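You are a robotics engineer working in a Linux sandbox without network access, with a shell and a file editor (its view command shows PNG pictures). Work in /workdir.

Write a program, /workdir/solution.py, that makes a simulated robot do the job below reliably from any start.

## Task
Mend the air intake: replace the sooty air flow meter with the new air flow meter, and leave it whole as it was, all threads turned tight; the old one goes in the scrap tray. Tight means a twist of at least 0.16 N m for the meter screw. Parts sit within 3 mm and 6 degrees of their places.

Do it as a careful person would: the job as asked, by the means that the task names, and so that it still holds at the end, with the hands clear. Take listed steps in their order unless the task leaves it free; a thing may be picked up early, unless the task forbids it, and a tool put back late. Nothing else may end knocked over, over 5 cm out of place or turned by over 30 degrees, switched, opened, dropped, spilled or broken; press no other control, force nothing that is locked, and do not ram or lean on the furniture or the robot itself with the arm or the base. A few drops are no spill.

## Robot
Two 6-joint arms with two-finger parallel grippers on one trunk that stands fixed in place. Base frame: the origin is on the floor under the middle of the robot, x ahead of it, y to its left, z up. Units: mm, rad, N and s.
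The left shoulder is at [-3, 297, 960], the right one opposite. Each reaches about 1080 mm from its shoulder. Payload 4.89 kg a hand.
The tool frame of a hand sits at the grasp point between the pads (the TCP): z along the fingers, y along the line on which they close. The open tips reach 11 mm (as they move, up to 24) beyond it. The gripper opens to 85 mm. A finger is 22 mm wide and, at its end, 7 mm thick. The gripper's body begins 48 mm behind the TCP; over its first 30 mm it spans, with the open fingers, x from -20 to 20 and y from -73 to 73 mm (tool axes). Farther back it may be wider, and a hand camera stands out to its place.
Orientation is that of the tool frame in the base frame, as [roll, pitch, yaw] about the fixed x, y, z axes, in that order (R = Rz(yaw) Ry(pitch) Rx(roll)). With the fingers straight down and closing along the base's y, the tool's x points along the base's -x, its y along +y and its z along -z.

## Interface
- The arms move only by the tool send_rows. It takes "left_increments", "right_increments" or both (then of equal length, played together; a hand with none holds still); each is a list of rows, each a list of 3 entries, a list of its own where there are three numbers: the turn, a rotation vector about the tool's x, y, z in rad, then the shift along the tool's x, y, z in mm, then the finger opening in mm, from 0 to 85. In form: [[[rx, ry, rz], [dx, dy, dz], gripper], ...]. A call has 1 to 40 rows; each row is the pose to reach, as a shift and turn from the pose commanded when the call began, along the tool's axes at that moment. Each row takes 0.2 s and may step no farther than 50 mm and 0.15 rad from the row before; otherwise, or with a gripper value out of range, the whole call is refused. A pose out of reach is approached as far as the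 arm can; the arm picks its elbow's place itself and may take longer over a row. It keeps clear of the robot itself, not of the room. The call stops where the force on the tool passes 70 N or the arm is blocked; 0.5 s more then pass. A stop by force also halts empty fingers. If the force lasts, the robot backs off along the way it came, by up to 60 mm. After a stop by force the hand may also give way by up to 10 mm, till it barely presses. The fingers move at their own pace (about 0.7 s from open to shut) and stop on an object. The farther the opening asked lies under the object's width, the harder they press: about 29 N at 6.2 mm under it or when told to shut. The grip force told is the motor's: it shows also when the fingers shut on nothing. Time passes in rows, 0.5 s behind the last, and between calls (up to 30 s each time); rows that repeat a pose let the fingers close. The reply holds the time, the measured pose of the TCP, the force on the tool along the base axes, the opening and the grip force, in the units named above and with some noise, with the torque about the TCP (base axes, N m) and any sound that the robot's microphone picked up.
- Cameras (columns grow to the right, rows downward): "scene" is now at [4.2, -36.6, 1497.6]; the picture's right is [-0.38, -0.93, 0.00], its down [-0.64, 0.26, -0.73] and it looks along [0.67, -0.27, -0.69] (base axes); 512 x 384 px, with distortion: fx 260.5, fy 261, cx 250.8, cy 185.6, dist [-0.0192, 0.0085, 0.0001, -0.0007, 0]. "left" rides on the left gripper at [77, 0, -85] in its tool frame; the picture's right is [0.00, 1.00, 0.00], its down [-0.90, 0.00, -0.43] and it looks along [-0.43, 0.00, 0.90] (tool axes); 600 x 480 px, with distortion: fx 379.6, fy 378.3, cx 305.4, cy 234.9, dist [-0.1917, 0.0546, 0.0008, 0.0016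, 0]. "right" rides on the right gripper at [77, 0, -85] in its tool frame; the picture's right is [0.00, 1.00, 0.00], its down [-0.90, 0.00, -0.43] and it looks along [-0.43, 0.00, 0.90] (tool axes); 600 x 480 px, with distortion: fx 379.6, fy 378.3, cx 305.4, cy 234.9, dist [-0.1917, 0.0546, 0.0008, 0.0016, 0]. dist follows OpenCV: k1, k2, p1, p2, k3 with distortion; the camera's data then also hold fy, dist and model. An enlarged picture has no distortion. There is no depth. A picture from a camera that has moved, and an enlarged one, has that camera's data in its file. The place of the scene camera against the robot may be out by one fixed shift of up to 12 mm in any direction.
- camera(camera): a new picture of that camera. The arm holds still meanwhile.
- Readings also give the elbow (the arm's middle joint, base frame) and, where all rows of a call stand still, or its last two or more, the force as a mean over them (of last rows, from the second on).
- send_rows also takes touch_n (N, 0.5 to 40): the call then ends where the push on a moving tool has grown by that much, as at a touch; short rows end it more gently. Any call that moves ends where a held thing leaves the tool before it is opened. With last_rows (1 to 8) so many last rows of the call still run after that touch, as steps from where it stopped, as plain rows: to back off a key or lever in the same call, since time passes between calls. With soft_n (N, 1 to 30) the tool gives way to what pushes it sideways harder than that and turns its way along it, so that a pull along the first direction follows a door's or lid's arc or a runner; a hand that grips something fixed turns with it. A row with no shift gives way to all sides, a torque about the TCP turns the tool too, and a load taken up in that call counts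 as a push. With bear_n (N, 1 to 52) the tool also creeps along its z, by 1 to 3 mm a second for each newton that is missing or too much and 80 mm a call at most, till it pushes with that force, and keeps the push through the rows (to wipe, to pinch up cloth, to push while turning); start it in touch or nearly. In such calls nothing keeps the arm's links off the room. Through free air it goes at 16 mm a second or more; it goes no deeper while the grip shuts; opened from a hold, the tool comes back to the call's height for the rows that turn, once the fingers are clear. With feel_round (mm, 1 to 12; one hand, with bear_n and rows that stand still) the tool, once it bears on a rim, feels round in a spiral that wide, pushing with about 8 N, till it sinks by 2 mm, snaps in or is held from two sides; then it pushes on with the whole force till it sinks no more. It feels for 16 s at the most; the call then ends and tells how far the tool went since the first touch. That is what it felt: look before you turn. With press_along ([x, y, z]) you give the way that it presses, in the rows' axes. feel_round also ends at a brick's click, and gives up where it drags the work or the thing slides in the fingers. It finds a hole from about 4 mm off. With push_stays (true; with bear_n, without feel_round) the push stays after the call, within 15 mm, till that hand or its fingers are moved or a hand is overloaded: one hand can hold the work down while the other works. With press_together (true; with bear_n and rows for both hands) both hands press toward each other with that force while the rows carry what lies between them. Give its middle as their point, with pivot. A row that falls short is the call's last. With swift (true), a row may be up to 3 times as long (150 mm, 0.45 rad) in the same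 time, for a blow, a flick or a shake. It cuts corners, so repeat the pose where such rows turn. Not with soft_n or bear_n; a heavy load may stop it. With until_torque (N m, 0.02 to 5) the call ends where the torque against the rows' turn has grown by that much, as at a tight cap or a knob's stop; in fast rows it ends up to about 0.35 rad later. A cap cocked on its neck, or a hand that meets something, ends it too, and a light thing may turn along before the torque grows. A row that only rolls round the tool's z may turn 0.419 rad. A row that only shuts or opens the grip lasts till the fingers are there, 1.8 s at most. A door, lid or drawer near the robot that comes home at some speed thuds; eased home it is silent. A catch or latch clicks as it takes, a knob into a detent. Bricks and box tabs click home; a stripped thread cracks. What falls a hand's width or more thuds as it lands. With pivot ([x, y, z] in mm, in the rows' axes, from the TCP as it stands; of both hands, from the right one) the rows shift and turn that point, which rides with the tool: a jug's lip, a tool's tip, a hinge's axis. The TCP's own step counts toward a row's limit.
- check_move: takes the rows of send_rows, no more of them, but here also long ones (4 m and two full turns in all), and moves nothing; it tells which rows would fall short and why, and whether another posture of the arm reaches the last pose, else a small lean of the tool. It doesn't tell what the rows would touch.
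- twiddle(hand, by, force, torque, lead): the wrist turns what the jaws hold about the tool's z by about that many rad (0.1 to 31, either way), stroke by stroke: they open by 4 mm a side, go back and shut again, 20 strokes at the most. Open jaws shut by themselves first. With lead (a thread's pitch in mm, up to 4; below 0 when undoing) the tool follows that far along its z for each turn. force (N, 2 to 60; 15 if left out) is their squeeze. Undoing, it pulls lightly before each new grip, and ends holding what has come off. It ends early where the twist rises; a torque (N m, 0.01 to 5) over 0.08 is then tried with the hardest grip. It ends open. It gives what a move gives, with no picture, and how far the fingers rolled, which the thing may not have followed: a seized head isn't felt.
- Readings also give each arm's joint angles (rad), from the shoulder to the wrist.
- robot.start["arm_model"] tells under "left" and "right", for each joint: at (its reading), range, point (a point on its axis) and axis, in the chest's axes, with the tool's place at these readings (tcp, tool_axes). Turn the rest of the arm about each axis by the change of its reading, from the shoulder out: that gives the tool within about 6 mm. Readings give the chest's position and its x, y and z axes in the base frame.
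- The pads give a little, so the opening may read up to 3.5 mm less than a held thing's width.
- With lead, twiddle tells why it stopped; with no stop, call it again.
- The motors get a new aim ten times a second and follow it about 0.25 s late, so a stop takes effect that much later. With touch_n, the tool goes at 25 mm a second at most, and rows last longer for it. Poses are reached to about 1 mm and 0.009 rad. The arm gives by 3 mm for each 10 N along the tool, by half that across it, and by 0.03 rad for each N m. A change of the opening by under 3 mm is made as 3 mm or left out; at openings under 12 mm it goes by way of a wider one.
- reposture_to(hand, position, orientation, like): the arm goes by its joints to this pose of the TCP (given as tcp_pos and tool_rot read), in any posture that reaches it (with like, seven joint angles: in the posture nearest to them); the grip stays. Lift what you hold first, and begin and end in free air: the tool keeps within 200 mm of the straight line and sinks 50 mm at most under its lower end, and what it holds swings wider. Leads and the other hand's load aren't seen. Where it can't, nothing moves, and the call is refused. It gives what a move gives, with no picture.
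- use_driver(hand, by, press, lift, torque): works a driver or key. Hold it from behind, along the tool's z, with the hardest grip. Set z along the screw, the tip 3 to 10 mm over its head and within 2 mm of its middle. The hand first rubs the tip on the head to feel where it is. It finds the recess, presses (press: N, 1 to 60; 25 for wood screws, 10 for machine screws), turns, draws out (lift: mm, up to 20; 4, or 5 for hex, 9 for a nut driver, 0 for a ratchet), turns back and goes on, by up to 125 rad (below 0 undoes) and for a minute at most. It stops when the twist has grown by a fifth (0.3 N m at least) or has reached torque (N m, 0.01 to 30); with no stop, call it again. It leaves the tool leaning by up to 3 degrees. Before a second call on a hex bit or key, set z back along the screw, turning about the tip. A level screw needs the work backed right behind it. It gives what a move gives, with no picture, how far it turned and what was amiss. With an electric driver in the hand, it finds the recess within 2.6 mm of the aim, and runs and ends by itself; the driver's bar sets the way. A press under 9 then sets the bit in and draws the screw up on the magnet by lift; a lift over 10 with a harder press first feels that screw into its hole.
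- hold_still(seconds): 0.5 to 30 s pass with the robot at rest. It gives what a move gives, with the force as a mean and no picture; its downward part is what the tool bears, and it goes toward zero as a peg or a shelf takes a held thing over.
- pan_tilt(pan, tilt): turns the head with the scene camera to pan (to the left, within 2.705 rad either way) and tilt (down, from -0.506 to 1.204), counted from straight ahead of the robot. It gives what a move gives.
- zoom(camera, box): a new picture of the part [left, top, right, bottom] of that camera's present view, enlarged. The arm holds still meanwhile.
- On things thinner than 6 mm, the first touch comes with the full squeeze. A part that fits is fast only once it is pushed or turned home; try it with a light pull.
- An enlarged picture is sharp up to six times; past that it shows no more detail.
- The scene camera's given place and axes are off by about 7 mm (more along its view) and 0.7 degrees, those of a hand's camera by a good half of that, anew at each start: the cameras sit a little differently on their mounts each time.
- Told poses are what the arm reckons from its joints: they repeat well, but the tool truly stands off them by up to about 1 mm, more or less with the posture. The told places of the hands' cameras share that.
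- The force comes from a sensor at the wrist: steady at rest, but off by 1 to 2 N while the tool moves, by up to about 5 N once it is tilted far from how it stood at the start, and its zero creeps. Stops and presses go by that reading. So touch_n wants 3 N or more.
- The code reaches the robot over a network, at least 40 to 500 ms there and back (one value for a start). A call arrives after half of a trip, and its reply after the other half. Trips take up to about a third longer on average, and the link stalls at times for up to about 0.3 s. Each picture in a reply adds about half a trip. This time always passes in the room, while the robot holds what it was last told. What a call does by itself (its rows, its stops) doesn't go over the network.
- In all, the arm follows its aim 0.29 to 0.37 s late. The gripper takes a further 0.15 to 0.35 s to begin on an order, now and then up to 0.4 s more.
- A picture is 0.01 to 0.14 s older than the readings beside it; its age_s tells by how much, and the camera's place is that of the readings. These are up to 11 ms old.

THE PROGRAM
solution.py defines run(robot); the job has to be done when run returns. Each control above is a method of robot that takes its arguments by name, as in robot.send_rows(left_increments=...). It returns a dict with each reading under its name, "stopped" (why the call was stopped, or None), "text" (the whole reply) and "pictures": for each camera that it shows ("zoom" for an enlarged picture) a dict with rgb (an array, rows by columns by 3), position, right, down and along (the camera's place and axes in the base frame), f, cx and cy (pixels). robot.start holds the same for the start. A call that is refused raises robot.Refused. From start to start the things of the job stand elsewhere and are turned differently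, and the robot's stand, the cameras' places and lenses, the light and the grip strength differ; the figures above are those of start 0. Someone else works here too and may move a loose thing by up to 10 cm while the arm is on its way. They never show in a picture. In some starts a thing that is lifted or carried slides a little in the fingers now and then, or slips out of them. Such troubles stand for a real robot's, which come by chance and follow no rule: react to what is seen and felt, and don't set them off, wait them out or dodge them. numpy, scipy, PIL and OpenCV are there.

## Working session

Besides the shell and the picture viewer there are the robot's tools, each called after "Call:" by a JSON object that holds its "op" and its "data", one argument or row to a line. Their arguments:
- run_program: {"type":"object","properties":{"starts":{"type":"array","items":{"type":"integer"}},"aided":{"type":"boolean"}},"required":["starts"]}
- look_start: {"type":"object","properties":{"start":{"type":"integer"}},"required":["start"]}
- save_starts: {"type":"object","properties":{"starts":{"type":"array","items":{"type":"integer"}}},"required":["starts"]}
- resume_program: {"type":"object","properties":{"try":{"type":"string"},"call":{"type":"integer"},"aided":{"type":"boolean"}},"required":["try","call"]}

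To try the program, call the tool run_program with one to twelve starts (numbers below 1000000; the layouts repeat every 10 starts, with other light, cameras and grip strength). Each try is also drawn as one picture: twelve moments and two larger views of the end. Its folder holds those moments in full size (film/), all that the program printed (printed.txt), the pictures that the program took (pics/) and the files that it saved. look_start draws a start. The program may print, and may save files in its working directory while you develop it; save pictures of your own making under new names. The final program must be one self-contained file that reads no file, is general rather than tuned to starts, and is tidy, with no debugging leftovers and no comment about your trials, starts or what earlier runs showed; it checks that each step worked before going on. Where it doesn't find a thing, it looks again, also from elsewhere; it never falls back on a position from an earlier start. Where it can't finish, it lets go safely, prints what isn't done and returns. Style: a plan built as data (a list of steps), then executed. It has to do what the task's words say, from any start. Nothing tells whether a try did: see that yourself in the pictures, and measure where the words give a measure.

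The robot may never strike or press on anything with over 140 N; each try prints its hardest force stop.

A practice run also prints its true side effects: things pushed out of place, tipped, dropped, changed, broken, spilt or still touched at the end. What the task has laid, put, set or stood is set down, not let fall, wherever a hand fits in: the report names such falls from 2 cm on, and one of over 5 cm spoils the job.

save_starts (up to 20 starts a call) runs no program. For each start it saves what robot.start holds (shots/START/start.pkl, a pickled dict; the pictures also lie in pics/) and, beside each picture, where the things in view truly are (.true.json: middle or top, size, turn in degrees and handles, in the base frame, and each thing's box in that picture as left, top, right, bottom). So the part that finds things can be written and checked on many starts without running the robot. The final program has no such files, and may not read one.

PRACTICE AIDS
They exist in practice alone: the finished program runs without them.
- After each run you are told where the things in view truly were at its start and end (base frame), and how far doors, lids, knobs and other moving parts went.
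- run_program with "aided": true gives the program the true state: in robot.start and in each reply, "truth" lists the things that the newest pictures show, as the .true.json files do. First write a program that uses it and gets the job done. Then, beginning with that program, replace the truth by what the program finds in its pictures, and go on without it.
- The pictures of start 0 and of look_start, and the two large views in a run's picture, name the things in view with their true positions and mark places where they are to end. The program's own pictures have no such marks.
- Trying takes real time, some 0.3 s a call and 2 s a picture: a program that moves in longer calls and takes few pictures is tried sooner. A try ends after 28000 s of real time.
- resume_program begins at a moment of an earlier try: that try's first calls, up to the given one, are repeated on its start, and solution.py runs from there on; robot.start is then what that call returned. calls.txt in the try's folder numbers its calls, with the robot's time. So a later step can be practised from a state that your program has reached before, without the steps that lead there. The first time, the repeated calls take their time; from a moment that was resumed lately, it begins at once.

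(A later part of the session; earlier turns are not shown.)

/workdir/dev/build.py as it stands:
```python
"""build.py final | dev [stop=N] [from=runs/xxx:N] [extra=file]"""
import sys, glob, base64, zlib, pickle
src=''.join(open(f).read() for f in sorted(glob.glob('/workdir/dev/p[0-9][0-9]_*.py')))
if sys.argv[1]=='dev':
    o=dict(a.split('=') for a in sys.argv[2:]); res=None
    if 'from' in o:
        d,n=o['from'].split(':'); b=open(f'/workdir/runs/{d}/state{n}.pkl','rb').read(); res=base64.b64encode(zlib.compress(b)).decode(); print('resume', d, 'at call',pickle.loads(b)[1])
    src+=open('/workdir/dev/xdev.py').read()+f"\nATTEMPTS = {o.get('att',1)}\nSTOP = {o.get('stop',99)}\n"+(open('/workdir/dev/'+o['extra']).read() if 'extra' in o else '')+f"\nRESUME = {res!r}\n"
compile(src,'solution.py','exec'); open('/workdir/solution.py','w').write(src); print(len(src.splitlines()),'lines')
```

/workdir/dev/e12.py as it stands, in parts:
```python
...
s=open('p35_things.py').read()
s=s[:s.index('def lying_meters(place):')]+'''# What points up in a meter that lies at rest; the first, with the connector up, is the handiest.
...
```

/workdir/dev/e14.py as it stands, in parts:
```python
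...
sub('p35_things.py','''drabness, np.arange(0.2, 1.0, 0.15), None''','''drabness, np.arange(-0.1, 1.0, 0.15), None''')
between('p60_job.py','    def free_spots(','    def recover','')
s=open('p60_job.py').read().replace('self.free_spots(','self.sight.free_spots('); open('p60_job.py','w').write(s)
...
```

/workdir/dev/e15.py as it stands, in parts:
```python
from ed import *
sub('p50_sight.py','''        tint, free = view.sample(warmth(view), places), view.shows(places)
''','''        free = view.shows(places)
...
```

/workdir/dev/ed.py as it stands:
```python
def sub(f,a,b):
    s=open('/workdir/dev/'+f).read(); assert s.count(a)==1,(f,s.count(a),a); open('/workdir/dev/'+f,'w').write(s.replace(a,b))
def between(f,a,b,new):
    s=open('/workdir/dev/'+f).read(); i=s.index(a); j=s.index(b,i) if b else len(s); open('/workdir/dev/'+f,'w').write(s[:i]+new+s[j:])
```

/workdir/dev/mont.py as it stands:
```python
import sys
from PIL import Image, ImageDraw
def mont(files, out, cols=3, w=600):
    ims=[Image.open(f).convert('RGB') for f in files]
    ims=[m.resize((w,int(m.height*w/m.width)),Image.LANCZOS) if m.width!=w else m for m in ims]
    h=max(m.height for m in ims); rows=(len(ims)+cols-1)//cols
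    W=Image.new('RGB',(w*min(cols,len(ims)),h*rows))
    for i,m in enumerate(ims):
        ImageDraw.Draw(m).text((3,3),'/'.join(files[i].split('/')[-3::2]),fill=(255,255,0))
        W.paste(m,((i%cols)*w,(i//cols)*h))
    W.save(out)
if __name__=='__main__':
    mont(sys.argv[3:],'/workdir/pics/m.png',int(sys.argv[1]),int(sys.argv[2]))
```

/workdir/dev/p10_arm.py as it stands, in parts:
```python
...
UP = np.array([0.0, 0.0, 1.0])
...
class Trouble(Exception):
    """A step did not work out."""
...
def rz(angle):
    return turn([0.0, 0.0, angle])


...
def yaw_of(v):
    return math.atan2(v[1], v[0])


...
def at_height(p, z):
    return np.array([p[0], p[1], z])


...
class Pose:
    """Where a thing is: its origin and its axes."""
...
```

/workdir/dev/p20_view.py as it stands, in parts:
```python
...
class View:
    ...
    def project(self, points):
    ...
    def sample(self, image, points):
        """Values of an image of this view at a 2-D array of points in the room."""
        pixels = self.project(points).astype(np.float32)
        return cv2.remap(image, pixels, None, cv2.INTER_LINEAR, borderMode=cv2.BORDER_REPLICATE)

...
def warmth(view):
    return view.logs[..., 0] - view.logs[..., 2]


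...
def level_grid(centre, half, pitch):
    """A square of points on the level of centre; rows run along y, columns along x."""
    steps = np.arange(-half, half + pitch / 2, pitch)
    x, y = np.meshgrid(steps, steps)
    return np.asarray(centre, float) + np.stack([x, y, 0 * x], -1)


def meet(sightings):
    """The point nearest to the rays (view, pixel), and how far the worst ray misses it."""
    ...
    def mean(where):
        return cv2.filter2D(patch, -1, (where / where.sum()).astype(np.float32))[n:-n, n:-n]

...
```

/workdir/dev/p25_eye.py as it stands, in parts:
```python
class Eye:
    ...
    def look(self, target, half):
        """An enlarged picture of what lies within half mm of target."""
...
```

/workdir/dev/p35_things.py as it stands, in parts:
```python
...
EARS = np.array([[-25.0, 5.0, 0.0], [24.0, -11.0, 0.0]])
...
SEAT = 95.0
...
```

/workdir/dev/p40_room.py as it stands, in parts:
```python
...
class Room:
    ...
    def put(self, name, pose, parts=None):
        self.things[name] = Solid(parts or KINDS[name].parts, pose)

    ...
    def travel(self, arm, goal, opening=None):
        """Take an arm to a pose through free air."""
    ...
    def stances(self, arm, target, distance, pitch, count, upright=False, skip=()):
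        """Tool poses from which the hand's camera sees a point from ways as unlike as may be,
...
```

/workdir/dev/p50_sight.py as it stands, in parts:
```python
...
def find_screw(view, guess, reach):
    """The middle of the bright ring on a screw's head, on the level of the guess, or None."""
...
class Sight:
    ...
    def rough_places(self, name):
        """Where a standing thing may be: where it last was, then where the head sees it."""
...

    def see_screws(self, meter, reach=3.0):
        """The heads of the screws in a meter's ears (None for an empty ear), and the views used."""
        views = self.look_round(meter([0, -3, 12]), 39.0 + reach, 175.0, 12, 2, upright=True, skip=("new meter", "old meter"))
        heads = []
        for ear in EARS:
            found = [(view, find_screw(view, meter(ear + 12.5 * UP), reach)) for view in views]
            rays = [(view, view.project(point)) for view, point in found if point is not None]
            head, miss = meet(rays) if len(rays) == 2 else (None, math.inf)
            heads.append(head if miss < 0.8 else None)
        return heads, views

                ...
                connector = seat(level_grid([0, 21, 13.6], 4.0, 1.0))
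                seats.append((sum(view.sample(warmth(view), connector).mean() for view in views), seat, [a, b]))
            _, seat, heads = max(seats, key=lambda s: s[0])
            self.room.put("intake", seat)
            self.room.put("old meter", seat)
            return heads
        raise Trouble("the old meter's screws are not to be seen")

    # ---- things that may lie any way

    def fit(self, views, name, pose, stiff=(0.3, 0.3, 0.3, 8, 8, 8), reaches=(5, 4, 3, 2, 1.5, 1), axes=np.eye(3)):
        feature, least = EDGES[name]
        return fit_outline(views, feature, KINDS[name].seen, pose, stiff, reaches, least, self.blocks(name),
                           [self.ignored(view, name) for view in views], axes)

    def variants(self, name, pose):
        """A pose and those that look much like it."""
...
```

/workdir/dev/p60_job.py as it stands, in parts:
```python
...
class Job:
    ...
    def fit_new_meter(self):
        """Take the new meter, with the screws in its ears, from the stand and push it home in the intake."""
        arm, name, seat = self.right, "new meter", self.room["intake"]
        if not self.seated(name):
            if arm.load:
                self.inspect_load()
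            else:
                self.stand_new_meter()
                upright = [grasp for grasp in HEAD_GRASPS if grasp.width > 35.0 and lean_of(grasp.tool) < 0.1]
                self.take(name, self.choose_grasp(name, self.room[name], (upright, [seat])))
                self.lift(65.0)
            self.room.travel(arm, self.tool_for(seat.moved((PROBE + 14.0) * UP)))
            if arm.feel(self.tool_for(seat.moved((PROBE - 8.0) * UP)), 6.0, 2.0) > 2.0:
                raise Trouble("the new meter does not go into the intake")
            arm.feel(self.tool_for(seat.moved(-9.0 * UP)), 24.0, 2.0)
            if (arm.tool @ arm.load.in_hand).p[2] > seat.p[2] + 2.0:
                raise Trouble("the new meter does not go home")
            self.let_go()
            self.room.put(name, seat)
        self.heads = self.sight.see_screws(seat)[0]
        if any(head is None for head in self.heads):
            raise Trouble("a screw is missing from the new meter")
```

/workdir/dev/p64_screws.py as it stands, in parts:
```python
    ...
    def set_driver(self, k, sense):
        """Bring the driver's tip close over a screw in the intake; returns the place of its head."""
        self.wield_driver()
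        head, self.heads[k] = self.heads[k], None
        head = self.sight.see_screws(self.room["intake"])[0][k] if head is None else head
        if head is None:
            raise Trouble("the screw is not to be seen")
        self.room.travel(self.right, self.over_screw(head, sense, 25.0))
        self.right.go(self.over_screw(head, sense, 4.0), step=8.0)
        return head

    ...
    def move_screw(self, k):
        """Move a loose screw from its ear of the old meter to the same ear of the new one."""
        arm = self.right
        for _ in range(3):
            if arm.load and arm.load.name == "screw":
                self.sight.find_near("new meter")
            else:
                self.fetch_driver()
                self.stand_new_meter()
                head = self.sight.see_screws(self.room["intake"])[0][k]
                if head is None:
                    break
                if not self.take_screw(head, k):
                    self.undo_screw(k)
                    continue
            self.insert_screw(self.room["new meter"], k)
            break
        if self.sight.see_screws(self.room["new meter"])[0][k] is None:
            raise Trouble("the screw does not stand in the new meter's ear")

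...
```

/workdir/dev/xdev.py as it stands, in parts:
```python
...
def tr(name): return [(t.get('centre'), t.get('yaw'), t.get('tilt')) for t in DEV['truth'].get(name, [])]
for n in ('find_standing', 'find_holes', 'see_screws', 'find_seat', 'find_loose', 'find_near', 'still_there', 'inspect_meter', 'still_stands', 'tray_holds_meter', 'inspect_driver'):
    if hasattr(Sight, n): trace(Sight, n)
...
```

View /workdir/pics/m.png

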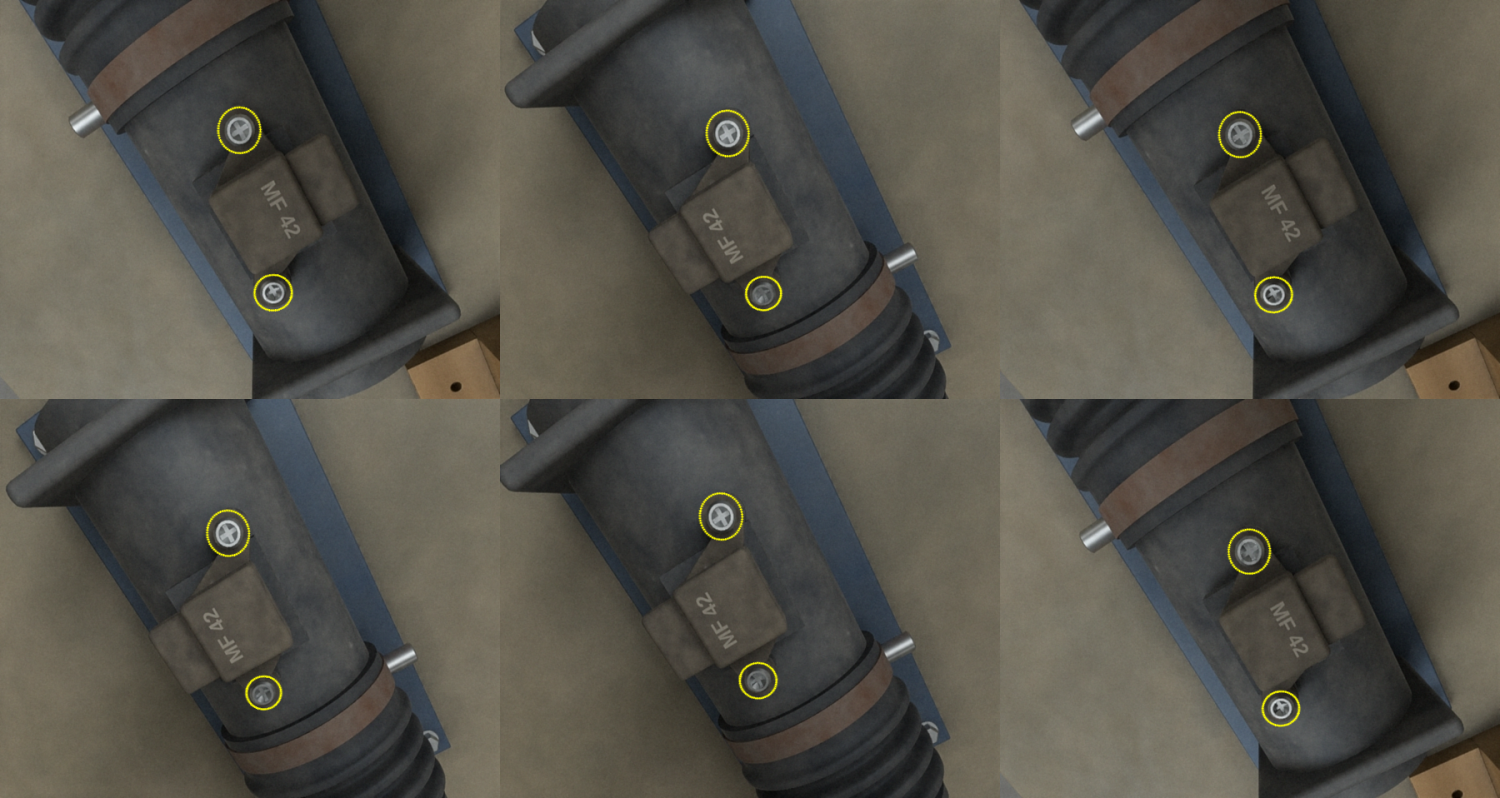

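```bash
cd /workdir/dev; cat > e16.py <<'EOF'
from ed import *
between('p50_sight.py','    def see_screws(','    # ---- things that may lie any way','''    def see_screw(self, meter, k, reach=3.0):
        """The head of the screw in an ear of a meter, or None. Its ring shines only to some sides."""
        guess, rays = meter(EARS[k] + 12.5 * UP), []
        for pitch, count in ((12, 2), (8, 4)):
            for tool in self.room.stances(self.arm, guess, 175.0, math.radians(pitch), count, True, ("new meter", "old meter")):
                self.room.travel(self.arm, tool)
                view = self.eye.look(guess, 18.0 + reach)
                point = find_screw(view, guess, reach)
                if point is None:
                    continue
                for other, pixel in rays:
                    head, miss = meet([(other, pixel), (view, view.project(point))])
                    if miss < 0.6 and np.linalg.norm(view.p - other.p) > 28.0 and abs(head[2] - guess[2]) < 12.0:
                        return head
                rays.append((view, view.project(point)))
        return None

    def find_seat(self):
        """Find the old meter in the intake by its two screws and its brown connector; returns the screws' heads."""
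        for rough in self.rough_places("intake"):
            self.room.put("old meter", rough)
            heads = [self.see_screw(rough, k, 20.0) for k in range(2)]
            if any(head is None for head in heads):
                continue
            if abs(np.linalg.norm(heads[1] - heads[0]) - np.linalg.norm(EARS[1] - EARS[0])) > 1.2:
                continue
            view, seats = self.eye.look(np.mean(heads, axis=0), 45.0), []
            for a, b in (heads, heads[::-1]):
                axes = rz(yaw_of(b - a) - yaw_of(EARS[1] - EARS[0]))
                seat = Pose(at_height((a + b) / 2 - axes @ EARS.mean(axis=0), self.level + SEAT), axes)
                seats.append((view.sample(warmth(view), seat(level_grid([0, 21, 13.6], 4.0, 1.0))).mean(), seat, [a, b]))
            _, seat, heads = max(seats, key=lambda s: s[0])
            self.room.put("intake", seat)
            self.room.put("old meter", seat)
            return heads
        raise Trouble("the old meter's screws are not to be seen")

''')
sub('p60_job.py','self.heads = self.sight.see_screws(seat)[0]','self.heads = [self.sight.see_screw(seat, k) for k in range(2)]')
sub('p64_screws.py','head = self.sight.see_screws(self.room["intake"])[0][k] if head','head = self.sight.see_screw(self.room["intake"], k) if head')
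sub('p64_screws.py','                head = self.sight.see_screws(self.room["intake"])[0][k]','                head = self.sight.see_screw(self.room["intake"], k)')
sub('p64_screws.py','self.sight.see_screws(self.room["new meter"])[0][k] is None','self.sight.see_screw(self.room["new meter"], k) is None')
sub('xdev.py',"'see_screws'","'see_screw'")
EOF
python3 e16.py; python3 build.py dev stop=4 att=2
```

```text
2207 lines
```

Call:
{"op": "run_program", "data": {
  "starts": [40,42,43,44,46,47,48,49],
  "aided": true
}}

```text
start 40: the program ran to its end; ended at 103 s after 49 calls; force stops 0; side effects: none; picture: runs/030_start40/film.png
truly, at the start (base frame, mm): new air flow meter middle [630.0, -183.0, 777.0], turned 97.0 degrees; meter screw middle [799.0, -248.0, 837.0], turned -45.0 degrees; meter screw middle [822.0, -294.0, 837.0], turned -45.0 degrees; sooty air flow meter middle [816.0, -265.0, 822.0], turned -45.0 degrees; scrap tray top [926.0, -513.0, 744.0], turned -47.0 degrees; meter stand middle [615.0, -119.0, 765.0], turned -34.0 degrees
truly, at the end (base frame, mm): new air flow meter middle [591.0, -151.0, 777.0], turned 120.0 degrees; meter screw middle [799.0, -248.0, 837.0], turned -45.0 degrees; sooty air flow meter middle [816.0, -265.0, 822.0], turned -45.0 degrees; scrap tray top [926.0, -513.0, 744.0], turned -47.0 degrees; meter stand middle [615.0, -119.0, 765.0], turned -34.0 degrees; leaflet middle [929.0, -25.0, 873.0], turned -29.0 degrees
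  62.5] find_near [new meter] -> P([ 635.96 -181.02  790.28] y97.0 t3.9)  cpu 2.8
[  35   62.5]      shares [0.84, 0.18, 0.84, 0.19, 0.19, 0.1]
[  35   62.5] choose_grasp [new meter, P([ 635.96 -181.02  790.28] y97.0 t3.9), [[G(w28.0 z[ 0.  1. -0.] y[-1.  0.  0.]), G(w40.0 z[ 1.  0. -0.] y[ 0. -1.  0.]), G(w28.0 z[ 0.    0.97 -0.26] y[-1.  0.  0.]), G(w40.0 z[ 0.97  0.   -0.26] y[ 0. -1.  0.])..50], [P([635.29 -88.11 790.42] y0.0 t0.0), P([635.29 -88.11 790.42] y15.0 t0.0), P([635.29 -88.11 790.42] y30.0 t0.0), P([635.29 -88.11 790.42] y45.0 t0.0)..48]], [[G(w28.0 z[ 0.  1. -0.] y[-1.  0.  0.]), G(w40.0 z[ 1.  0. -0.] y[ 0. -1.  0.]), G(w28.0 z[ 0.    0.97 -0.26] y[-1.  0.  0.]), G(w40.0 z[ 0.97  0.   -0.26] y[ 0. -1.  0.])..400], [P([485.79 -89.83 754.54] y-6.4 t81.4), P([473.41 -78.56 754.54] y-96.4 t81.4), P([475.27 -84.4  754.54] y-66.4 t81.4), P([479.8  -88.52 754.54] y-36.4 t81.4)..14]]..6] -> G(w28.0 z[ 0. -0. -1.] y[1. 0. 0.])  cpu 3.2
[  37   72.5]   still_there [new meter] -> True  
[  37   72.5]        shares [0.94]
[  38   76.3]   feel [P([ 637.67 -182.28  821.71] y-172.8 t176.1), 6.00, 5.00] -> -0.31 r p=[ 637.6 -182.4  821.4] f=[ 0.6 -0.1  0.2] m=[0.01 0.09 0.02] w=41.6 q5=0.03 
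[  39   78.4]   grip [0.00] -> 28.00 r p=[ 637.5 -182.3  821.7] f=[0.4 0.  0.3] m=[0.01 0.07 0.01] w=28.0 q5=0.03 
[  39   78.4] take [new meter, G(w28.0 z[ 0. -0. -1.] y[1. 0. 0.])] -> None  
[  40   82.0] feel [P([ 637.61 -182.31  886.65] y-172.8 t176.1), 15.00, 5.00] -> -0.15 r p=[ 637.4 -182.3  886.8] f=[ 0.4  0.6 -0.7] m=[-0.08  0.07  0.  ] w=28.0 q5=0.03 
[  40   82.0] place_for_load [[P([635.29 -88.11 790.42] y0.0 t0.0), P([635.29 -88.11 790.42] y15.0 t0.0), P([635.29 -88.11 790.42] y30.0 t0.0), P([635.29 -88.11 790.42] y45.0 t0.0)..48]] -> P([ 595.18 -147.9   790.42] y120.0 t0.0)  
[  42   83.7] still_stands [stand] -> True  
[  43   90.2]      stop: stopped in row 26 (right hand): the force on the tool changed by as much as was asked; the commanded pose now lies on the row's line, as far along as the tool g
[  43   90.2] feel [P([ 595.12 -147.93  813.61] y-150.0 t180.0), 5.00, 2.50] -> 9.19 r p=[ 595.1 -148.2  822.8] f=[0.8 0.4 0.9] m=[-0.03  0.12  0.01] w=28.0 q5=-0.28 
[  44   91.7]   grip [42.00] -> 42.00 r p=[ 595.1 -148.2  822.9] f=[0.8 0.4 0.3] m=[-0.06  0.13  0.01] w=42.0 q5=-0.28 
[  45   93.6] let_go [] -> None  
[  49  102.6] find_near [new meter] -> P([ 595.59 -147.39  790.42] y120.2 t0.0)  
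[  49  102.6]      shares [0.73, 0.72]
[  49  102.6] end

start 42: the program ran to its end; ended at 170 s after 83 calls; force stops 0; side effects: none; picture: runs/030_start42/film.png
truly, at the start (base frame, mm): new air flow meter middle [893.0, 50.0, 755.0], turned -134.0 degrees; sooty air flow meter middle [887.0, -195.0, 822.0], turned -45.0 degrees; scrap tray top [966.0, -405.0, 744.0], turned -33.0 degrees; meter stand middle [772.0, 24.0, 765.0], turned -38.0 degrees
truly, at the end (base frame, mm): new air flow meter middle [755.0, 0.0, 777.0], turned -60.0 degrees; sooty air flow meter middle [887.0, -195.0, 822.0], turned -45.0 degrees; scrap tray top [966.0, -405.0, 744.0], turned -33.0 degrees; meter stand middle [773.0, 25.0, 765.0], turned -38.0 degrees; leaflet middle [1144.0, 37.0, 873.0], turned -37.0 degrees; green screwdriver middle [1069.0, -260.0, 808.0], turned -47.0 degrees
] lay_handier [] -> None  
[  69  128.3] find_near [new meter] -> P([612.06 -86.34 764.26] y179.6 t68.0)  
[  69  128.3]      shares [0.87]
[  69  128.3] choose_grasp [new meter, P([612.06 -86.34 764.26] y179.6 t68.0), [[G(w28.0 z[ 0.  1. -0.] y[-1.  0.  0.]), G(w40.0 z[ 1.  0. -0.] y[ 0. -1.  0.]), G(w28.0 z[ 0.    0.97 -0.26] y[-1.  0.  0.]), G(w40.0 z[ 0.97  0.   -0.26] y[ 0. -1.  0.])..50], [P([794.44  52.77 790.96] y0.0 t0.0), P([794.44  52.77 790.96] y15.0 t0.0), P([794.44  52.77 790.96] y30.0 t0.0), P([794.44  52.77 790.96] y45.0 t0.0)..48]], [[G(w28.0 z[ 0.  1. -0.] y[-1.  0.  0.]), G(w40.0 z[ 1.  0. -0.] y[ 0. -1.  0.]), G(w28.0 z[ 0.    0.97 -0.26] y[-1.  0.  0.]), G(w40.0 z[ 0.97  0.   -0.26] y[ 0. -1.  0.])..400], [P([552.76   2.63 755.09] y-6.4 t81.4), P([558.6    4.5  755.09] y23.6 t81.4), P([540.38  13.9  755.09] y-96.4 t81.4), P([542.24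   8.06 755.09] y-66.4 t81.4)..14]]..6] -> G(w28.0 z[ 0.    0.5  -0.87] y[-1.  0.  0.])  
[  71  136.3]   still_there [new meter] -> True  
[  71  136.3]        shares [0.95]
[  72  139.7]   feel [P([ 611.89 -114.45  785.05] y89.6 t142.0), 6.00, 5.00] -> -0.21 r p=[ 612.2 -114.7  784.6] f=[-3.4 -1.5 -0.5] m=[ 0.26 -0.34 -0.3 ] w=42.2 q5=1.63 
[  73  141.9]   grip [0.00] -> 28.10 r p=[ 612.3 -114.9  784.9] f=[-3.1 -1.4  0. ] m=[ 0.25 -0.34 -0.29] w=28.1 q5=1.63 
[  73  141.9] take [new meter, G(w28.0 z[ 0.    0.5  -0.87] y[-1.  0.  0.])] -> None  
[  74  145.4] feel [P([ 612.05 -114.61  849.93] y89.5 t142.0), 15.00, 5.00] -> 0.13 r p=[ 611.4 -114.8  849.8] f=[-3.4 -1.2 -1.4] m=[ 0.27 -0.35 -0.32] w=28.1 q5=1.63 
[  74  145.4] place_for_load [[P([794.44  52.77 790.96] y0.0 t0.0), P([794.44  52.77 790.96] y15.0 t0.0), P([794.44  52.77 790.96] y30.0 t0.0), P([794.44  52.77 790.96] y45.0 t0.0)..48]] -> P([749.97  -3.85 790.96] y-60.0 t0.0)  
[  76  150.4] still_stands [stand] -> True  
[  77  157.1]      stop: stopped in row 28 (right hand): the force on the tool changed by as much as was asked; the commanded pose now lies on the row's line, as far along as the tool g
[  77  157.1] feel [P([742.84  -7.97 816.88] y-150.0 t150.0), 5.00, 2.50] -> 7.22 r p=[742.7  -7.5 824.1] f=[-2.4 -0.9  2.2] m=[ 0.07 -0.1  -0.04] w=28.1 q5=-0.15 
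[  78  158.6]   grip [42.10] -> 41.40 r p=[742.7  -7.4 824.1] f=[-2.  -0.7  1.2] m=[ 0.06 -0.11 -0.04] w=41.4 q5=-0.15 
[  79  160.4] let_go [] -> None  
[  83  169.6] find_near [new meter] -> P([751.    -2.42 790.96] y-60.0 t0.0)  
[  83  169.6]      shares [0.86, 0.84]
[  83  169.6] end

start 43: the program ran to its end; ended at 186 s after 75 calls; force stops 0; side effects: none; picture: runs/030_start43/film.png
truly, at the start (base frame, mm): new air flow meter middle [646.0, -178.0, 757.0], turned -123.0 degrees; meter screw middle [834.0, -212.0, 837.0], turned -45.0 degrees; meter screw middle [858.0, -258.0, 837.0], turned -45.0 degrees; sooty air flow meter middle [851.0, -230.0, 822.0], turned -45.0 degrees; scrap tray top [923.0, -430.0, 744.0], turned -59.0 degrees; meter stand middle [653.0, -57.0, 765.0], turned -34.0 degrees
truly, at the end (base frame, mm): new air flow meter middle [629.0, -90.0, 777.0], turned 120.0 degrees; scrap tray top [923.0, -430.0, 744.0], turned -59.0 degrees; meter stand middle [653.0, -57.0, 765.0], turned -34.0 degrees; leaflet middle [1041.0, 13.0, 873.0], turned -42.0 degrees
8.0 z[ 0.   -0.71 -0.71] y[1. 0. 0.])  
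[  56  131.8]   still_there [new meter] -> True  
[  56  131.8]        shares [0.85]
[  57  135.7]   feel [P([471.41 -32.89 771.25] y-2.2 t143.5), 6.00, 5.00] -> -0.06 r p=[471.2 -32.8 771. ] f=[-0.2 -0.3  1.3] m=[0.1  0.07 0.06] w=41.5 q5=-2.44 
[  58  138.0]   grip [0.00] -> 28.10 r p=[471.2 -32.9 771.1] f=[-0.2 -0.1  1.2] m=[0.06 0.06 0.05] w=28.1 q5=-2.44 
[  58  138.0] take [new meter, G(w28.0 z[ 0.   -0.71 -0.71] y[1. 0. 0.])] -> None  
[  59  141.8] feel [P([471.32 -32.88 836.16] y-2.2 t143.4), 15.00, 5.00] -> 0.06 r p=[471.3 -32.8 836.1] f=[-0.3 -0.4  0.1] m=[0.1  0.   0.04] w=28.1 q5=-2.44 
[  59  141.8] place_for_load [[P([672.57 -27.75 788.92] y0.0 t0.0), P([672.57 -27.75 788.92] y15.0 t0.0), P([672.57 -27.75 788.92] y30.0 t0.0), P([672.57 -27.75 788.92] y45.0 t0.0)..48]] -> P([632.44 -87.53 788.92] y120.0 t0.0)  
[  61  147.8] still_stands [stand] -> True  
[  62  151.3]      stop: stopped in row 10 (right hand): the force on the tool changed by as much as was asked; the commanded pose now lies on the row's line, as far along as the tool g
[  62  151.3] feel [P([621.95 -93.58 813.49] y-150.0 t135.0), 5.00, 2.50] -> 51.91 r p=[622.3 -93.5 865.4] f=[0.7 0.6 1.3] m=[-0.01  0.09 -0.01] w=28.1 q5=-0.21 
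stand the new meter in the meter stand: the new meter met something on its way down
[  64  156.9]   feel [P([622.3 -93.5 915.4] y-149.5 t134.9), 25.00, 5.00] -> 0.20 r p=[622.1 -93.8 915.2] f=[ 0.6  0.  -0.3] m=[0.03 0.09 0.01] w=28.1 q5=-0.21 
[  64  156.9] recover [] -> None  
[  66  159.6] inspect_meter [] -> True  
[  66  159.6] place_for_load [[P([672.57 -27.75 788.92] y0.0 t0.0), P([672.57 -27.75 788.92] y15.0 t0.0), P([672.57 -27.75 788.92] y30.0 t0.0), P([672.57 -27.75 788.92] y45.0 t0.0)..48]] -> P([632.44 -87.53 788.92] y120.0 t0.0)  
[  68  163.7] still_stands [stand] -> True  
[  69  170.8]      stop: stopped in row 27 (right hand): the force on the tool changed by as much as was asked; the commanded pose now lies on the row's line, as far along as the tool g
[  69  170.8] feel [P([621.58 -93.93 813.86] y-150.0 t138.4), 5.00, 2.50] -> 8.74 r p=[621.8 -93.6 822.6] f=[0.8 0.8 1.4] m=[-0.08  0.15 -0.02] w=28.1 q5=-0.21 
[  70  172.5]   grip [42.10] -> 42.00 r p=[621.8 -93.6 822.6] f=[0.7 0.7 0.9] m=[-0.09  0.15 -0.02] w=42.0 q5=-0.21 
[  71  174.5] let_go [] -> None  
[  75  185.5] find_near [new meter] -> P([632.29 -88.02 788.92] y120.7 t0.0)  
[  75  185.5]      shares [0.77, 0.72]
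[  75  185.5] end

start 44: the program ran to its end; ended at 72 s after 40 calls; force stops 0; side effects: none; picture: runs/030_start44/film.png
truly, at the start (base frame, mm): new air flow meter middle [706.0, -135.0, 757.0], turned 83.0 degrees; meter screw middle [834.0, -212.0, 837.0], turned -45.0 degrees; sooty air flow meter middle [851.0, -230.0, 822.0], turned -45.0 degrees; scrap tray top [953.0, -499.0, 744.0], turned -49.0 degrees; meter stand middle [661.0, -74.0, 765.0], turned -45.0 degrees
truly, at the end (base frame, mm): new air flow meter middle [706.0, -135.0, 757.0], turned 83.0 degrees; meter screw middle [834.0, -212.0, 837.0], turned -45.0 degrees; sooty air flow meter middle [851.0, -230.0, 822.0], turned -45.0 degrees; meter stand middle [661.0, -74.0, 765.0], turned -45.0 degrees; leaflet middle [947.0, 54.0, 873.0], turned -46.0 degrees; green screwdriver middle [1046.0, -322.0, 808.0], turned -19.0 degrees; tool stand middle [1039.0, -341.0, 770.0], turned -19.0 degrees; scrap tray middle [953.0, -499.0, 752.0], turned -49.0 degrees
[   0    0.0] ==== 0 look over the bench
[   4    3.7] survey [] -> None {'left arm': P([0. 0. 0.] y0.0 t0.0), 'bench': P([665.31 -66.21 747.61] y0.0 t0.0), 'stand': P([665.31 -66.21 747.61] y135.5 t0.0), 'intake': P([ 837.58 -223.86  842.61] y-45.0 t0.0), 'leaflet': P([878.86  -5.28 747.61] y-45.0 t0.0), 'tray': P([ 957.96 -496.01  747.61] y132.1 t0.0), 'driver': P([1050.06 -316.54  752.61] y-17.2 t0.0), 'rack': P([1052.69 -319.26  747.61] y-16.8 t0.0)} cpu 1.9
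[   4    3.7] ==== 1 calibrate the hand's camera
[  18   29.5] calibrate [] -> None mount [-0.3   0.23  0.02] [2.84 0.2  0.76] {'left arm': P([0. 0. 0.] y0.0 t0.0), 'bench': P([661.02 -74.48 741.16] y0.0 t0.0), 'stand': P([661.02 -74.48 741.16] y134.8 t0.0), 'intake': P([ 842.87 -229.27  836.16] y-45.0 t0.0), 'leaflet': P([886.55  -7.67 741.16] y-45.0 t0.0), 'tray': P([ 964.95 -503.94  741.16] y132.1 t0.0), 'driver': P([1058.32 -323.36  746.16] y-17.2 t0.0), 'rack': P([1061.09 -326.51  741.16] y-16.8 t0.0)} cpu 2.9
[  18   29.5] ==== 2 find the old meter in the intake
[  22   39.6]   see_screw [P([ 842.87 -229.27  836.16] y-45.0 t0.0), 0, 20.00] -> [ 834.27 -212.2   846.49]  
[  26   47.0]   see_screw [P([ 842.87 -229.27  836.16] y-45.0 t0.0), 1, 20.00] -> [ 857.56 -258.35  846.25]  
[  27   47.0] find_seat [] -> [[ 834.27 -212.2   846.49], [ 857.56 -258.35  846.25]]  
[  27   47.0] ==== 3 stand the new meter in the meter stand
[  35   58.9]   find_loose [new meter] -> P([ 719.11 -135.68  755.46] y82.6 t82.1)  cpu 2.5
[  35   58.9]        shares [0.64, 0.48, 0.35, 0.43, 0.42, 0.63]
[  35   58.9] find_near [new meter] -> P([ 719.11 -135.68  755.46] y82.6 t82.1)  cpu 2.5
[  35   58.9]      shares [0.64, 0.48, 0.35, 0.43, 0.42, 0.63]
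[  35   58.9] choose_grasp RAISED the hand cannot get at the new meter
stand the new meter in the meter stand: the hand cannot get at the new meter
[  36   63.7] recover [] -> None  
[  40   71.3] find_near [new meter] -> P([ 719.21 -135.59  755.43] y82.6 t82.6)  
[  40   71.3]      shares [0.79]
[  40   71.3] choose_grasp RAISED the hand cannot get at the new meter
stand the new meter in the meter stand: the hand cannot get at the new meter
[  40   71.3] FAILED stand the new meter in the meter stand
[  40   71.3] end

start 46: the program ran to its end; ended at 124 s after 62 calls; force stops 0; side effects: none; picture: runs/030_start46/film.png
truly, at the start (base frame, mm): new air flow meter middle [571.0, -18.0, 757.0], turned -1.0 degrees; meter screw middle [822.0, -294.0, 837.0], turned -45.0 degrees; sooty air flow meter middle [816.0, -265.0, 822.0], turned -45.0 degrees; scrap tray top [985.0, -486.0, 744.0], turned -10.0 degrees; meter stand middle [626.0, -110.0, 765.0], turned -45.0 degrees; leaflet middle [911.0, 22.0, 873.0], turned -35.0 degrees
truly, at the end (base frame, mm): new air flow meter middle [602.0, -140.0, 777.0], turned -165.0 degrees; sooty air flow meter middle [816.0, -265.0, 822.0], turned -45.0 degrees; meter stand middle [626.0, -110.0, 765.0], turned -45.0 degrees; leaflet middle [911.0, 22.0, 873.0], turned -35.0 degrees
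er [] -> None  
[  48   85.6] find_near [new meter] -> P([410.9  -20.31 755.57] y-36.0 t80.8)  
[  48   85.6]      shares [0.73]
[  48   85.6] choose_grasp [new meter, P([410.9  -20.31 755.57] y-36.0 t80.8), [[G(w28.0 z[ 0.  1. -0.] y[-1.  0.  0.]), G(w40.0 z[ 1.  0. -0.] y[ 0. -1.  0.]), G(w28.0 z[ 0.    0.97 -0.26] y[-1.  0.  0.]), G(w40.0 z[ 0.97  0.   -0.26] y[ 0. -1.  0.])..50], [P([651.29 -84.65 790.81] y0.0 t0.0), P([651.29 -84.65 790.81] y15.0 t0.0), P([651.29 -84.65 790.81] y30.0 t0.0), P([651.29 -84.65 790.81] y45.0 t0.0)..48]], [[G(w28.0 z[ 0.  1. -0.] y[-1.  0.  0.]), G(w40.0 z[ 1.  0. -0.] y[ 0. -1.  0.]), G(w28.0 z[ 0.    0.97 -0.26] y[-1.  0.  0.]), G(w40.0 z[ 0.97  0.   -0.26] y[ 0. -1.  0.])..400], [P([506.37  58.09 754.93] y-6.4 t81.4), P([512.21  59.95 754.93] y23.6 t81.4), P([493.99  69.35 754.93] y-96.4 t81.4), P([495.85  63.52 754.93] y-66.4 t81.4)..15]]..6] -> G(w28.0 z[ 0.   -0.71 -0.71] y[-1.  0.  0.])  cpu 1.1
[  50   92.7]   still_there [new meter] -> True  
[  50   92.7]        shares [0.9]
[  51   96.1]   feel [P([391.61 -43.38 772.85] y-121.1 t143.7), 6.00, 5.00] -> 0.06 r p=[391.2 -43.2 772.8] f=[-0.3 -1.6 -2.1] m=[ 0.32 -0.15  0.12] w=41.8 q5=-0.44 
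[  52   97.6]   grip [0.00] -> 28.10 r p=[391.2 -43.2 772.8] f=[-0.1 -1.3 -2.3] m=[ 0.28 -0.11  0.12] w=28.1 q5=-0.44 
[  52   97.6] take [new meter, G(w28.0 z[ 0.   -0.71 -0.71] y[-1.  0.  0.])] -> None  
[  53  101.1] feel [P([391.43 -43.3  837.83] y-121.0 t143.7), 15.00, 5.00] -> 0.43 r p=[391.2 -43.4 837.4] f=[-0.3 -1.5 -3. ] m=[ 0.32 -0.16  0.12] w=28.1 q5=-0.44 
[  53  101.1] place_for_load [[P([651.29 -84.65 790.81] y0.0 t0.0), P([651.29 -84.65 790.81] y15.0 t0.0), P([651.29 -84.65 790.81] y30.0 t0.0), P([651.29 -84.65 790.81] y45.0 t0.0)..48]] -> P([ 600.34 -135.53  790.81] y-165.0 t0.0)  
[  55  106.5] still_stands [stand] -> True  
[  56  112.8]      stop: stopped in row 27 (right hand): the force on the tool changed by as much as was asked; the commanded pose now lies on the row's line, as far along as the tool g
[  56  112.8] feel [P([ 603.54 -147.47  815.3 ] y105.0 t135.0), 5.00, 2.50] -> 7.90 r p=[ 603.6 -147.7  823.2] f=[-0.9 -1.4  0.6] m=[ 0.21 -0.11 -0.11] w=28.1 q5=1.15 
[  57  114.2]   grip [42.10] -> 41.80 r p=[ 603.6 -147.7  823.2] f=[-1.1 -1.5 -0.3] m=[ 0.15 -0.09 -0.1 ] w=41.8 q5=1.15 
[  58  116.0] let_go [] -> None  
[  62  123.5] find_near [new meter] -> P([ 600.45 -135.97  790.81] y-165.2 t0.0)  
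[  62  123.5]      shares [0.92, 0.84]
[  62  123.5] end

start 47: the program ran to its end; ended at 95 s after 49 calls; force stops 0; side effects: none; picture: runs/030_start47/film.png
truly, at the start (base frame, mm): new air flow meter middle [667.0, -105.0, 757.0], turned -103.0 degrees; meter screw middle [893.0, -223.0, 837.0], turned -45.0 degrees; sooty air flow meter middle [887.0, -195.0, 822.0], turned -45.0 degrees; scrap tray top [973.0, -417.0, 744.0], turned -37.0 degrees; meter stand middle [726.0, -33.0, 765.0], turned -72.0 degrees
truly, at the end (base frame, mm): new air flow meter middle [688.0, -46.0, 777.0], turned 120.0 degrees; sooty air flow meter middle [887.0, -195.0, 822.0], turned -45.0 degrees; scrap tray top [973.0, -417.0, 744.0], turned -37.0 degrees; meter stand middle [726.0, -33.0, 765.0], turned -72.0 degrees; leaflet middle [1093.0, 96.0, 873.0], turned -38.0 degrees
  35   56.2] find_near [new meter] -> P([ 653.8  -102.6   754.45] y-103.1 t81.4)  cpu 2.7
[  35   56.2]      shares [0.75, 0.47, 0.73, 0.41, 0.41, 0.73]
[  35   56.2] choose_grasp [new meter, P([ 653.8  -102.6   754.45] y-103.1 t81.4), [[G(w28.0 z[ 0.  1. -0.] y[-1.  0.  0.]), G(w40.0 z[ 1.  0. -0.] y[ 0. -1.  0.]), G(w28.0 z[ 0.    0.97 -0.26] y[-1.  0.  0.]), G(w40.0 z[ 0.97  0.   -0.26] y[ 0. -1.  0.])..50], [P([760.36 -22.46 790.13] y0.0 t0.0), P([760.36 -22.46 790.13] y15.0 t0.0), P([760.36 -22.46 790.13] y30.0 t0.0), P([760.36 -22.46 790.13] y45.0 t0.0)..48]], [[G(w28.0 z[ 0.  1. -0.] y[-1.  0.  0.]), G(w40.0 z[ 1.  0. -0.] y[ 0. -1.  0.]), G(w28.0 z[ 0.    0.97 -0.26] y[-1.  0.  0.]), G(w40.0 z[ 0.97  0.   -0.26] y[ 0. -1.  0.])..400], [P([556.62 -25.24 754.25] y-6.4 t81.4), P([544.24 -13.97 754.25] y-96.4 t81.4), P([546.1  -19.81 754.25] y-66.4 t81.4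), P([550.64 -23.93 754.25] y-36.4 t81.4)..14]]..6] -> G(w28.0 z[ 0.   -0.71 -0.71] y[1. 0. 0.])  
[  37   63.2]   still_there [new meter] -> True  
[  37   63.2]        shares [0.76]
[  38   66.3]   feel [P([624.88 -93.79 771.47] y-8.1 t143.2), 6.00, 5.00] -> -0.03 r p=[624.7 -93.8 771.3] f=[-0.8  1.6 -2.1] m=[-0.24 -0.24 -0.08] w=42.4 q5=-2.57 
[  39   67.8]   grip [0.00] -> 28.00 r p=[624.6 -93.8 771.5] f=[-0.8  1.2 -1.6] m=[-0.24 -0.24 -0.06] w=28.0 q5=-2.57 
[  39   67.8] take [new meter, G(w28.0 z[ 0.   -0.71 -0.71] y[1. 0. 0.])] -> None  
[  40   71.3] feel [P([624.78 -93.8  836.44] y-8.2 t143.1), 15.00, 5.00] -> 0.04 r p=[625.1 -94.  836.4] f=[-0.5  1.3 -3.2] m=[-0.24 -0.26 -0.08] w=28.0 q5=-2.57 
[  40   71.3] place_for_load [[P([760.36 -22.46 790.13] y0.0 t0.0), P([760.36 -22.46 790.13] y15.0 t0.0), P([760.36 -22.46 790.13] y30.0 t0.0), P([760.36 -22.46 790.13] y45.0 t0.0)..48]] -> P([691.77 -44.37 790.13] y120.0 t0.0)  
[  42   76.9] still_stands [stand] -> True  
[  43   83.1]      stop: stopped in row 28 (right hand): the force on the tool changed by as much as was asked; the commanded pose now lies on the row's line, as far along as the tool g
[  43   83.1] feel [P([681.22 -50.46 814.68] y-150.0 t135.0), 5.00, 2.50] -> 8.82 r p=[681.6 -49.9 823.5] f=[-0.8  1.3 -0.1] m=[ 0.01 -0.17 -0.14] w=28.0 q5=-0.16 
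[  44   84.5]   grip [42.00] -> 41.60 r p=[681.6 -49.9 823.5] f=[-0.9  1.2 -0.6] m=[-0.06 -0.14 -0.14] w=41.6 q5=-0.16 
[  45   86.2] let_go [] -> None  
[  49   95.2] find_near [new meter] -> P([692.   -43.75 790.13] y119.4 t0.0)  
[  49   95.2]      shares [0.85, 0.77]
[  49   95.2] end

start 48: the program ran to its end; ended at 181 s after 109 calls; force stops 0; side effects: none; picture: runs/030_start48/film.png
truly, at the start (base frame, mm): new air flow meter middle [627.0, 10.0, 776.0], turned 152.0 degrees; meter screw middle [799.0, -248.0, 837.0], turned -45.0 degrees; meter screw middle [822.0, -294.0, 837.0], turned -45.0 degrees; sooty air flow meter middle [816.0, -265.0, 822.0], turned -45.0 degrees; scrap tray top [1005.0, -469.0, 744.0], turned -43.0 degrees; meter stand middle [655.0, -33.0, 765.0], turned -50.0 degrees
truly, at the end (base frame, mm): new air flow meter middle [627.0, 10.0, 776.0], turned 152.0 degrees; meter screw middle [799.0, -248.0, 837.0], turned -45.0 degrees; sooty air flow meter middle [816.0, -265.0, 822.0], turned -45.0 degrees; scrap tray top [1005.0, -469.0, 744.0], turned -43.0 degrees; green screwdriver middle [1008.0, -248.0, 808.0], turned -40.0 degrees; tool stand middle [995.0, -264.0, 770.0], turned -40.0 degrees; leaflet middle [1123.0, -62.0, 873.0], turned -43.0 degrees; scrap tray middle [1005.0, -469.0, 752.0], turned -43.0 degrees; meter stand middle [655.0, -33.0, 765.0], turned -50.0 degrees
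45.0 t0.0), 'leaflet': P([1056.11 -136.93  739.96] y-45.0 t0.0), 'tray': P([1003.77 -471.36  739.96] y137.9 t0.0), 'driver': P([1006.75 -250.77  744.96] y-20.1 t0.0), 'rack': P([1003.86 -246.56  739.96] y-42.1 t0.0)} cpu 1.8
[   4    3.8] ==== 1 calibrate the hand's camera
[  18   29.3] calibrate [] -> None mount [ 0.06  0.3  -0.17] [4.02 1.5  1.84] {'left arm': P([0. 0. 0.] y0.0 t0.0), 'bench': P([654.75 -32.72 740.5 ] y0.0 t0.0), 'stand': P([654.75 -32.72 740.5 ] y130.2 t0.0), 'intake': P([ 806.3  -265.84  835.5 ] y-45.0 t0.0), 'leaflet': P([1059.43 -133.44  740.5 ] y-45.0 t0.0), 'tray': P([1007.8  -467.85  740.5 ] y135.0 t0.0), 'driver': P([1010.13 -247.63  745.5 ] y-5.7 t0.0), 'rack': P([1007.91 -242.72  740.5 ] y-39.3 t0.0)} cpu 2.8
[  18   29.3] ==== 2 find the old meter in the intake
[  22   39.5]   see_screw [P([ 806.3  -265.84  835.5 ] y-45.0 t0.0), 0, 20.00] -> [ 798.71 -247.13  845.86]  
[  26   46.8]   see_screw [P([ 806.3  -265.84  835.5 ] y-45.0 t0.0), 1, 20.00] -> [ 822.12 -293.22  846.9 ]  
[  27   46.8] find_seat [] -> [[ 798.71 -247.13  845.86], [ 822.12 -293.22  846.9 ]]  
[  27   46.8] ==== 3 stand the new meter in the meter stand
[  55   87.2]   find_loose RAISED the new meter is not to be found
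[  55   87.2]        shares [0.14, 0.12, 0.11, 0.1, 0.13, 0.1, 0.21, 0.14, 0.14, 0.1, 0.12, 0.09]
[  55   87.2] find_near RAISED the new meter is not to be found
[  55   87.2]      shares [0.14, 0.12, 0.11, 0.1, 0.13, 0.1, 0.21, 0.14, 0.14, 0.1, 0.12, 0.09]
stand the new meter in the meter stand: the new meter is not to be found
[  56   90.0] recover [] -> None  
[ 109  180.8]   find_loose RAISED the new meter is not to be found
[ 109  180.8]        shares [0.15, 0.1, 0.12, 0.1, 0.11, 0.15, 0.1, 0.06, 0.22, 0.24, 0.11, 0.1, 0.06, 0.04, 0.06, 0.03, 0.04, 0.01, 0.02, 0.03, 0.04, 0.02, 0.05, 0.08, 0.14, 0.13, 0.11, 0.12, 0.2, 0.12, 0.2, 0.13, 0.16, 0.18, 0.17, 0.18, 0.06, 0.06, 0.09, 0.08, 0.06, 0.12, 0.23, 0.0, 0.18, 0.12, 0.0, 0.08]
[ 109  180.8] find_near RAISED the new meter is not to be found
[ 109  180.8]      shares [0.15, 0.1, 0.12, 0.1, 0.11, 0.15, 0.1, 0.06, 0.22, 0.24, 0.11, 0.1, 0.06, 0.04, 0.06, 0.03, 0.04, 0.01, 0.02, 0.03, 0.04, 0.02, 0.05, 0.08, 0.14, 0.13, 0.11, 0.12, 0.2, 0.12, 0.2, 0.13, 0.16, 0.18, 0.17, 0.18, 0.06, 0.06, 0.09, 0.08, 0.06, 0.12, 0.23, 0.0, 0.18, 0.12, 0.0, 0.08]
stand the new meter in the meter stand: the new meter is not to be found
[ 109  180.8] FAILED stand the new meter in the meter stand
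[ 109  180.8] end

start 49: the program ran to its end; ended at 94 s after 49 calls; force stops 0; side effects: none; picture: runs/030_start49/film.png
truly, at the start (base frame, mm): new air flow meter middle [609.0, -209.0, 757.0], turned -41.0 degrees; meter screw middle [799.0, -248.0, 837.0], turned -45.0 degrees; meter screw middle [822.0, -294.0, 837.0], turned -45.0 degrees; sooty air flow meter middle [816.0, -265.0, 822.0], turned -45.0 degrees; scrap tray top [906.0, -483.0, 744.0], turned -63.0 degrees; meter stand middle [626.0, -110.0, 765.0], turned -45.0 degrees
truly, at the end (base frame, mm): new air flow meter middle [603.0, -140.0, 777.0], turned -165.0 degrees; meter screw middle [799.0, -248.0, 837.0], turned -45.0 degrees; sooty air flow meter middle [816.0, -265.0, 822.0], turned -45.0 degrees; scrap tray top [906.0, -483.0, 744.0], turned -63.0 degrees; meter stand middle [626.0, -110.0, 765.0], turned -45.0 degrees
er] -> P([ 601.27 -219.25  754.29] y-40.4 t81.3)  cpu 2.7
[  35   56.5]      shares [0.77, 0.41, 0.49, 0.77, 0.33, 0.25]
[  35   56.5] choose_grasp [new meter, P([ 601.27 -219.25  754.29] y-40.4 t81.3), [[G(w28.0 z[ 0.  1. -0.] y[-1.  0.  0.]), G(w40.0 z[ 1.  0. -0.] y[ 0. -1.  0.]), G(w28.0 z[ 0.    0.97 -0.26] y[-1.  0.  0.]), G(w40.0 z[ 0.97  0.   -0.26] y[ 0. -1.  0.])..50], [P([651.34 -84.13 789.6 ] y0.0 t0.0), P([651.34 -84.13 789.6 ] y15.0 t0.0), P([651.34 -84.13 789.6 ] y30.0 t0.0), P([651.34 -84.13 789.6 ] y45.0 t0.0)..48]], [[G(w28.0 z[ 0.  1. -0.] y[-1.  0.  0.]), G(w40.0 z[ 1.  0. -0.] y[ 0. -1.  0.]), G(w28.0 z[ 0.    0.97 -0.26] y[-1.  0.  0.]), G(w40.0 z[ 0.97  0.   -0.26] y[ 0. -1.  0.])..400], [P([476.65 -91.61 753.73] y-6.4 t81.4), P([464.27 -80.34 753.73] y-96.4 t81.4), P([466.13 -86.18 753.73] y-66.4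 t81.4), P([470.66 -90.31 753.73] y-36.4 t81.4)..14]]..6] -> G(w28.0 z[ 0.   -0.71 -0.71] y[-1.  0.  0.])  cpu 1.1
[  37   62.9]   still_there [new meter] -> True  
[  37   62.9]        shares [0.81]
[  38   66.3]   feel [P([ 580.26 -240.95  771.33] y-125.6 t143.2), 6.00, 5.00] -> 0.40 r p=[ 579.9 -240.8  771.7] f=[0.1 0.8 0.9] m=[-0.18  0.04  0.  ] w=42.1 q5=-0.92 
[  39   68.3]   grip [0.00] -> 28.10 r p=[ 579.7 -240.9  771.7] f=[0.3 0.7 1.1] m=[-0.15  0.06  0.02] w=28.1 q5=-0.92 
[  39   68.3] take [new meter, G(w28.0 z[ 0.   -0.71 -0.71] y[-1.  0.  0.])] -> None  
[  40   71.8] feel [P([ 580.05 -240.91  836.49] y-125.4 t143.3), 15.00, 5.00] -> 0.49 r p=[ 579.9 -241.1  836. ] f=[-0.2  1.9 -0.9] m=[-0.23 -0.03 -0.12] w=28.1 q5=-0.92 
[  40   71.8] place_for_load [[P([651.34 -84.13 789.6 ] y0.0 t0.0), P([651.34 -84.13 789.6 ] y15.0 t0.0), P([651.34 -84.13 789.6 ] y30.0 t0.0), P([651.34 -84.13 789.6 ] y45.0 t0.0)..48]] -> P([ 600.84 -135.44  789.6 ] y-165.0 t0.0)  
[  42   77.2] still_stands [stand] -> True  
[  43   83.4]      stop: stopped in row 27 (right hand): the force on the tool changed by as much as was asked; the commanded pose now lies on the row's line, as far along as the tool g
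[  43   83.4] feel [P([ 604.14 -147.77  814.18] y105.0 t135.0), 5.00, 2.50] -> 9.02 r p=[ 604.7 -148.   823.2] f=[ 0.4 -0.5  0.5] m=[0.04 0.07 0.05] w=28.1 q5=1.15 
[  44   84.8]   grip [42.10] -> 42.10 r p=[ 604.7 -148.   823.2] f=[ 0.7 -0.3 -0.4] m=[0.03 0.12 0.07] w=42.1 q5=1.16 
[  45   86.6] let_go [] -> None  
[  49   94.2] find_near [new meter] -> P([ 601.06 -136.12  789.6 ] y-164.6 t0.0)  
[  49   94.2]      shares [0.92, 0.81]
[  49   94.2] end
```

```bash
cd /workdir; ls runs/030_start48/pics | grep png | sed -n 14,30p | tr '\n' ' '; python3 dev/mont.py 3 480 $(ls runs/030_start48/pics/*_right.png | sed -n 3,4p) runs/030_start48/pics/004_zoom.png $(ls runs/030_start44/pics/*.png | sed -n '20,22p')
```

```text
027_zoom.png 029_zoom.png 032_zoom.png 033_zoom.png 035_right.png 038_zoom.png 040_zoom.png 043_zoom.png 046_right.png 048_zoom.png 051_zoom.png 053_zoom.png 056_scene.png 057_zoom.png 059_scene.png 060_zoom.png 062_scene.png 
```

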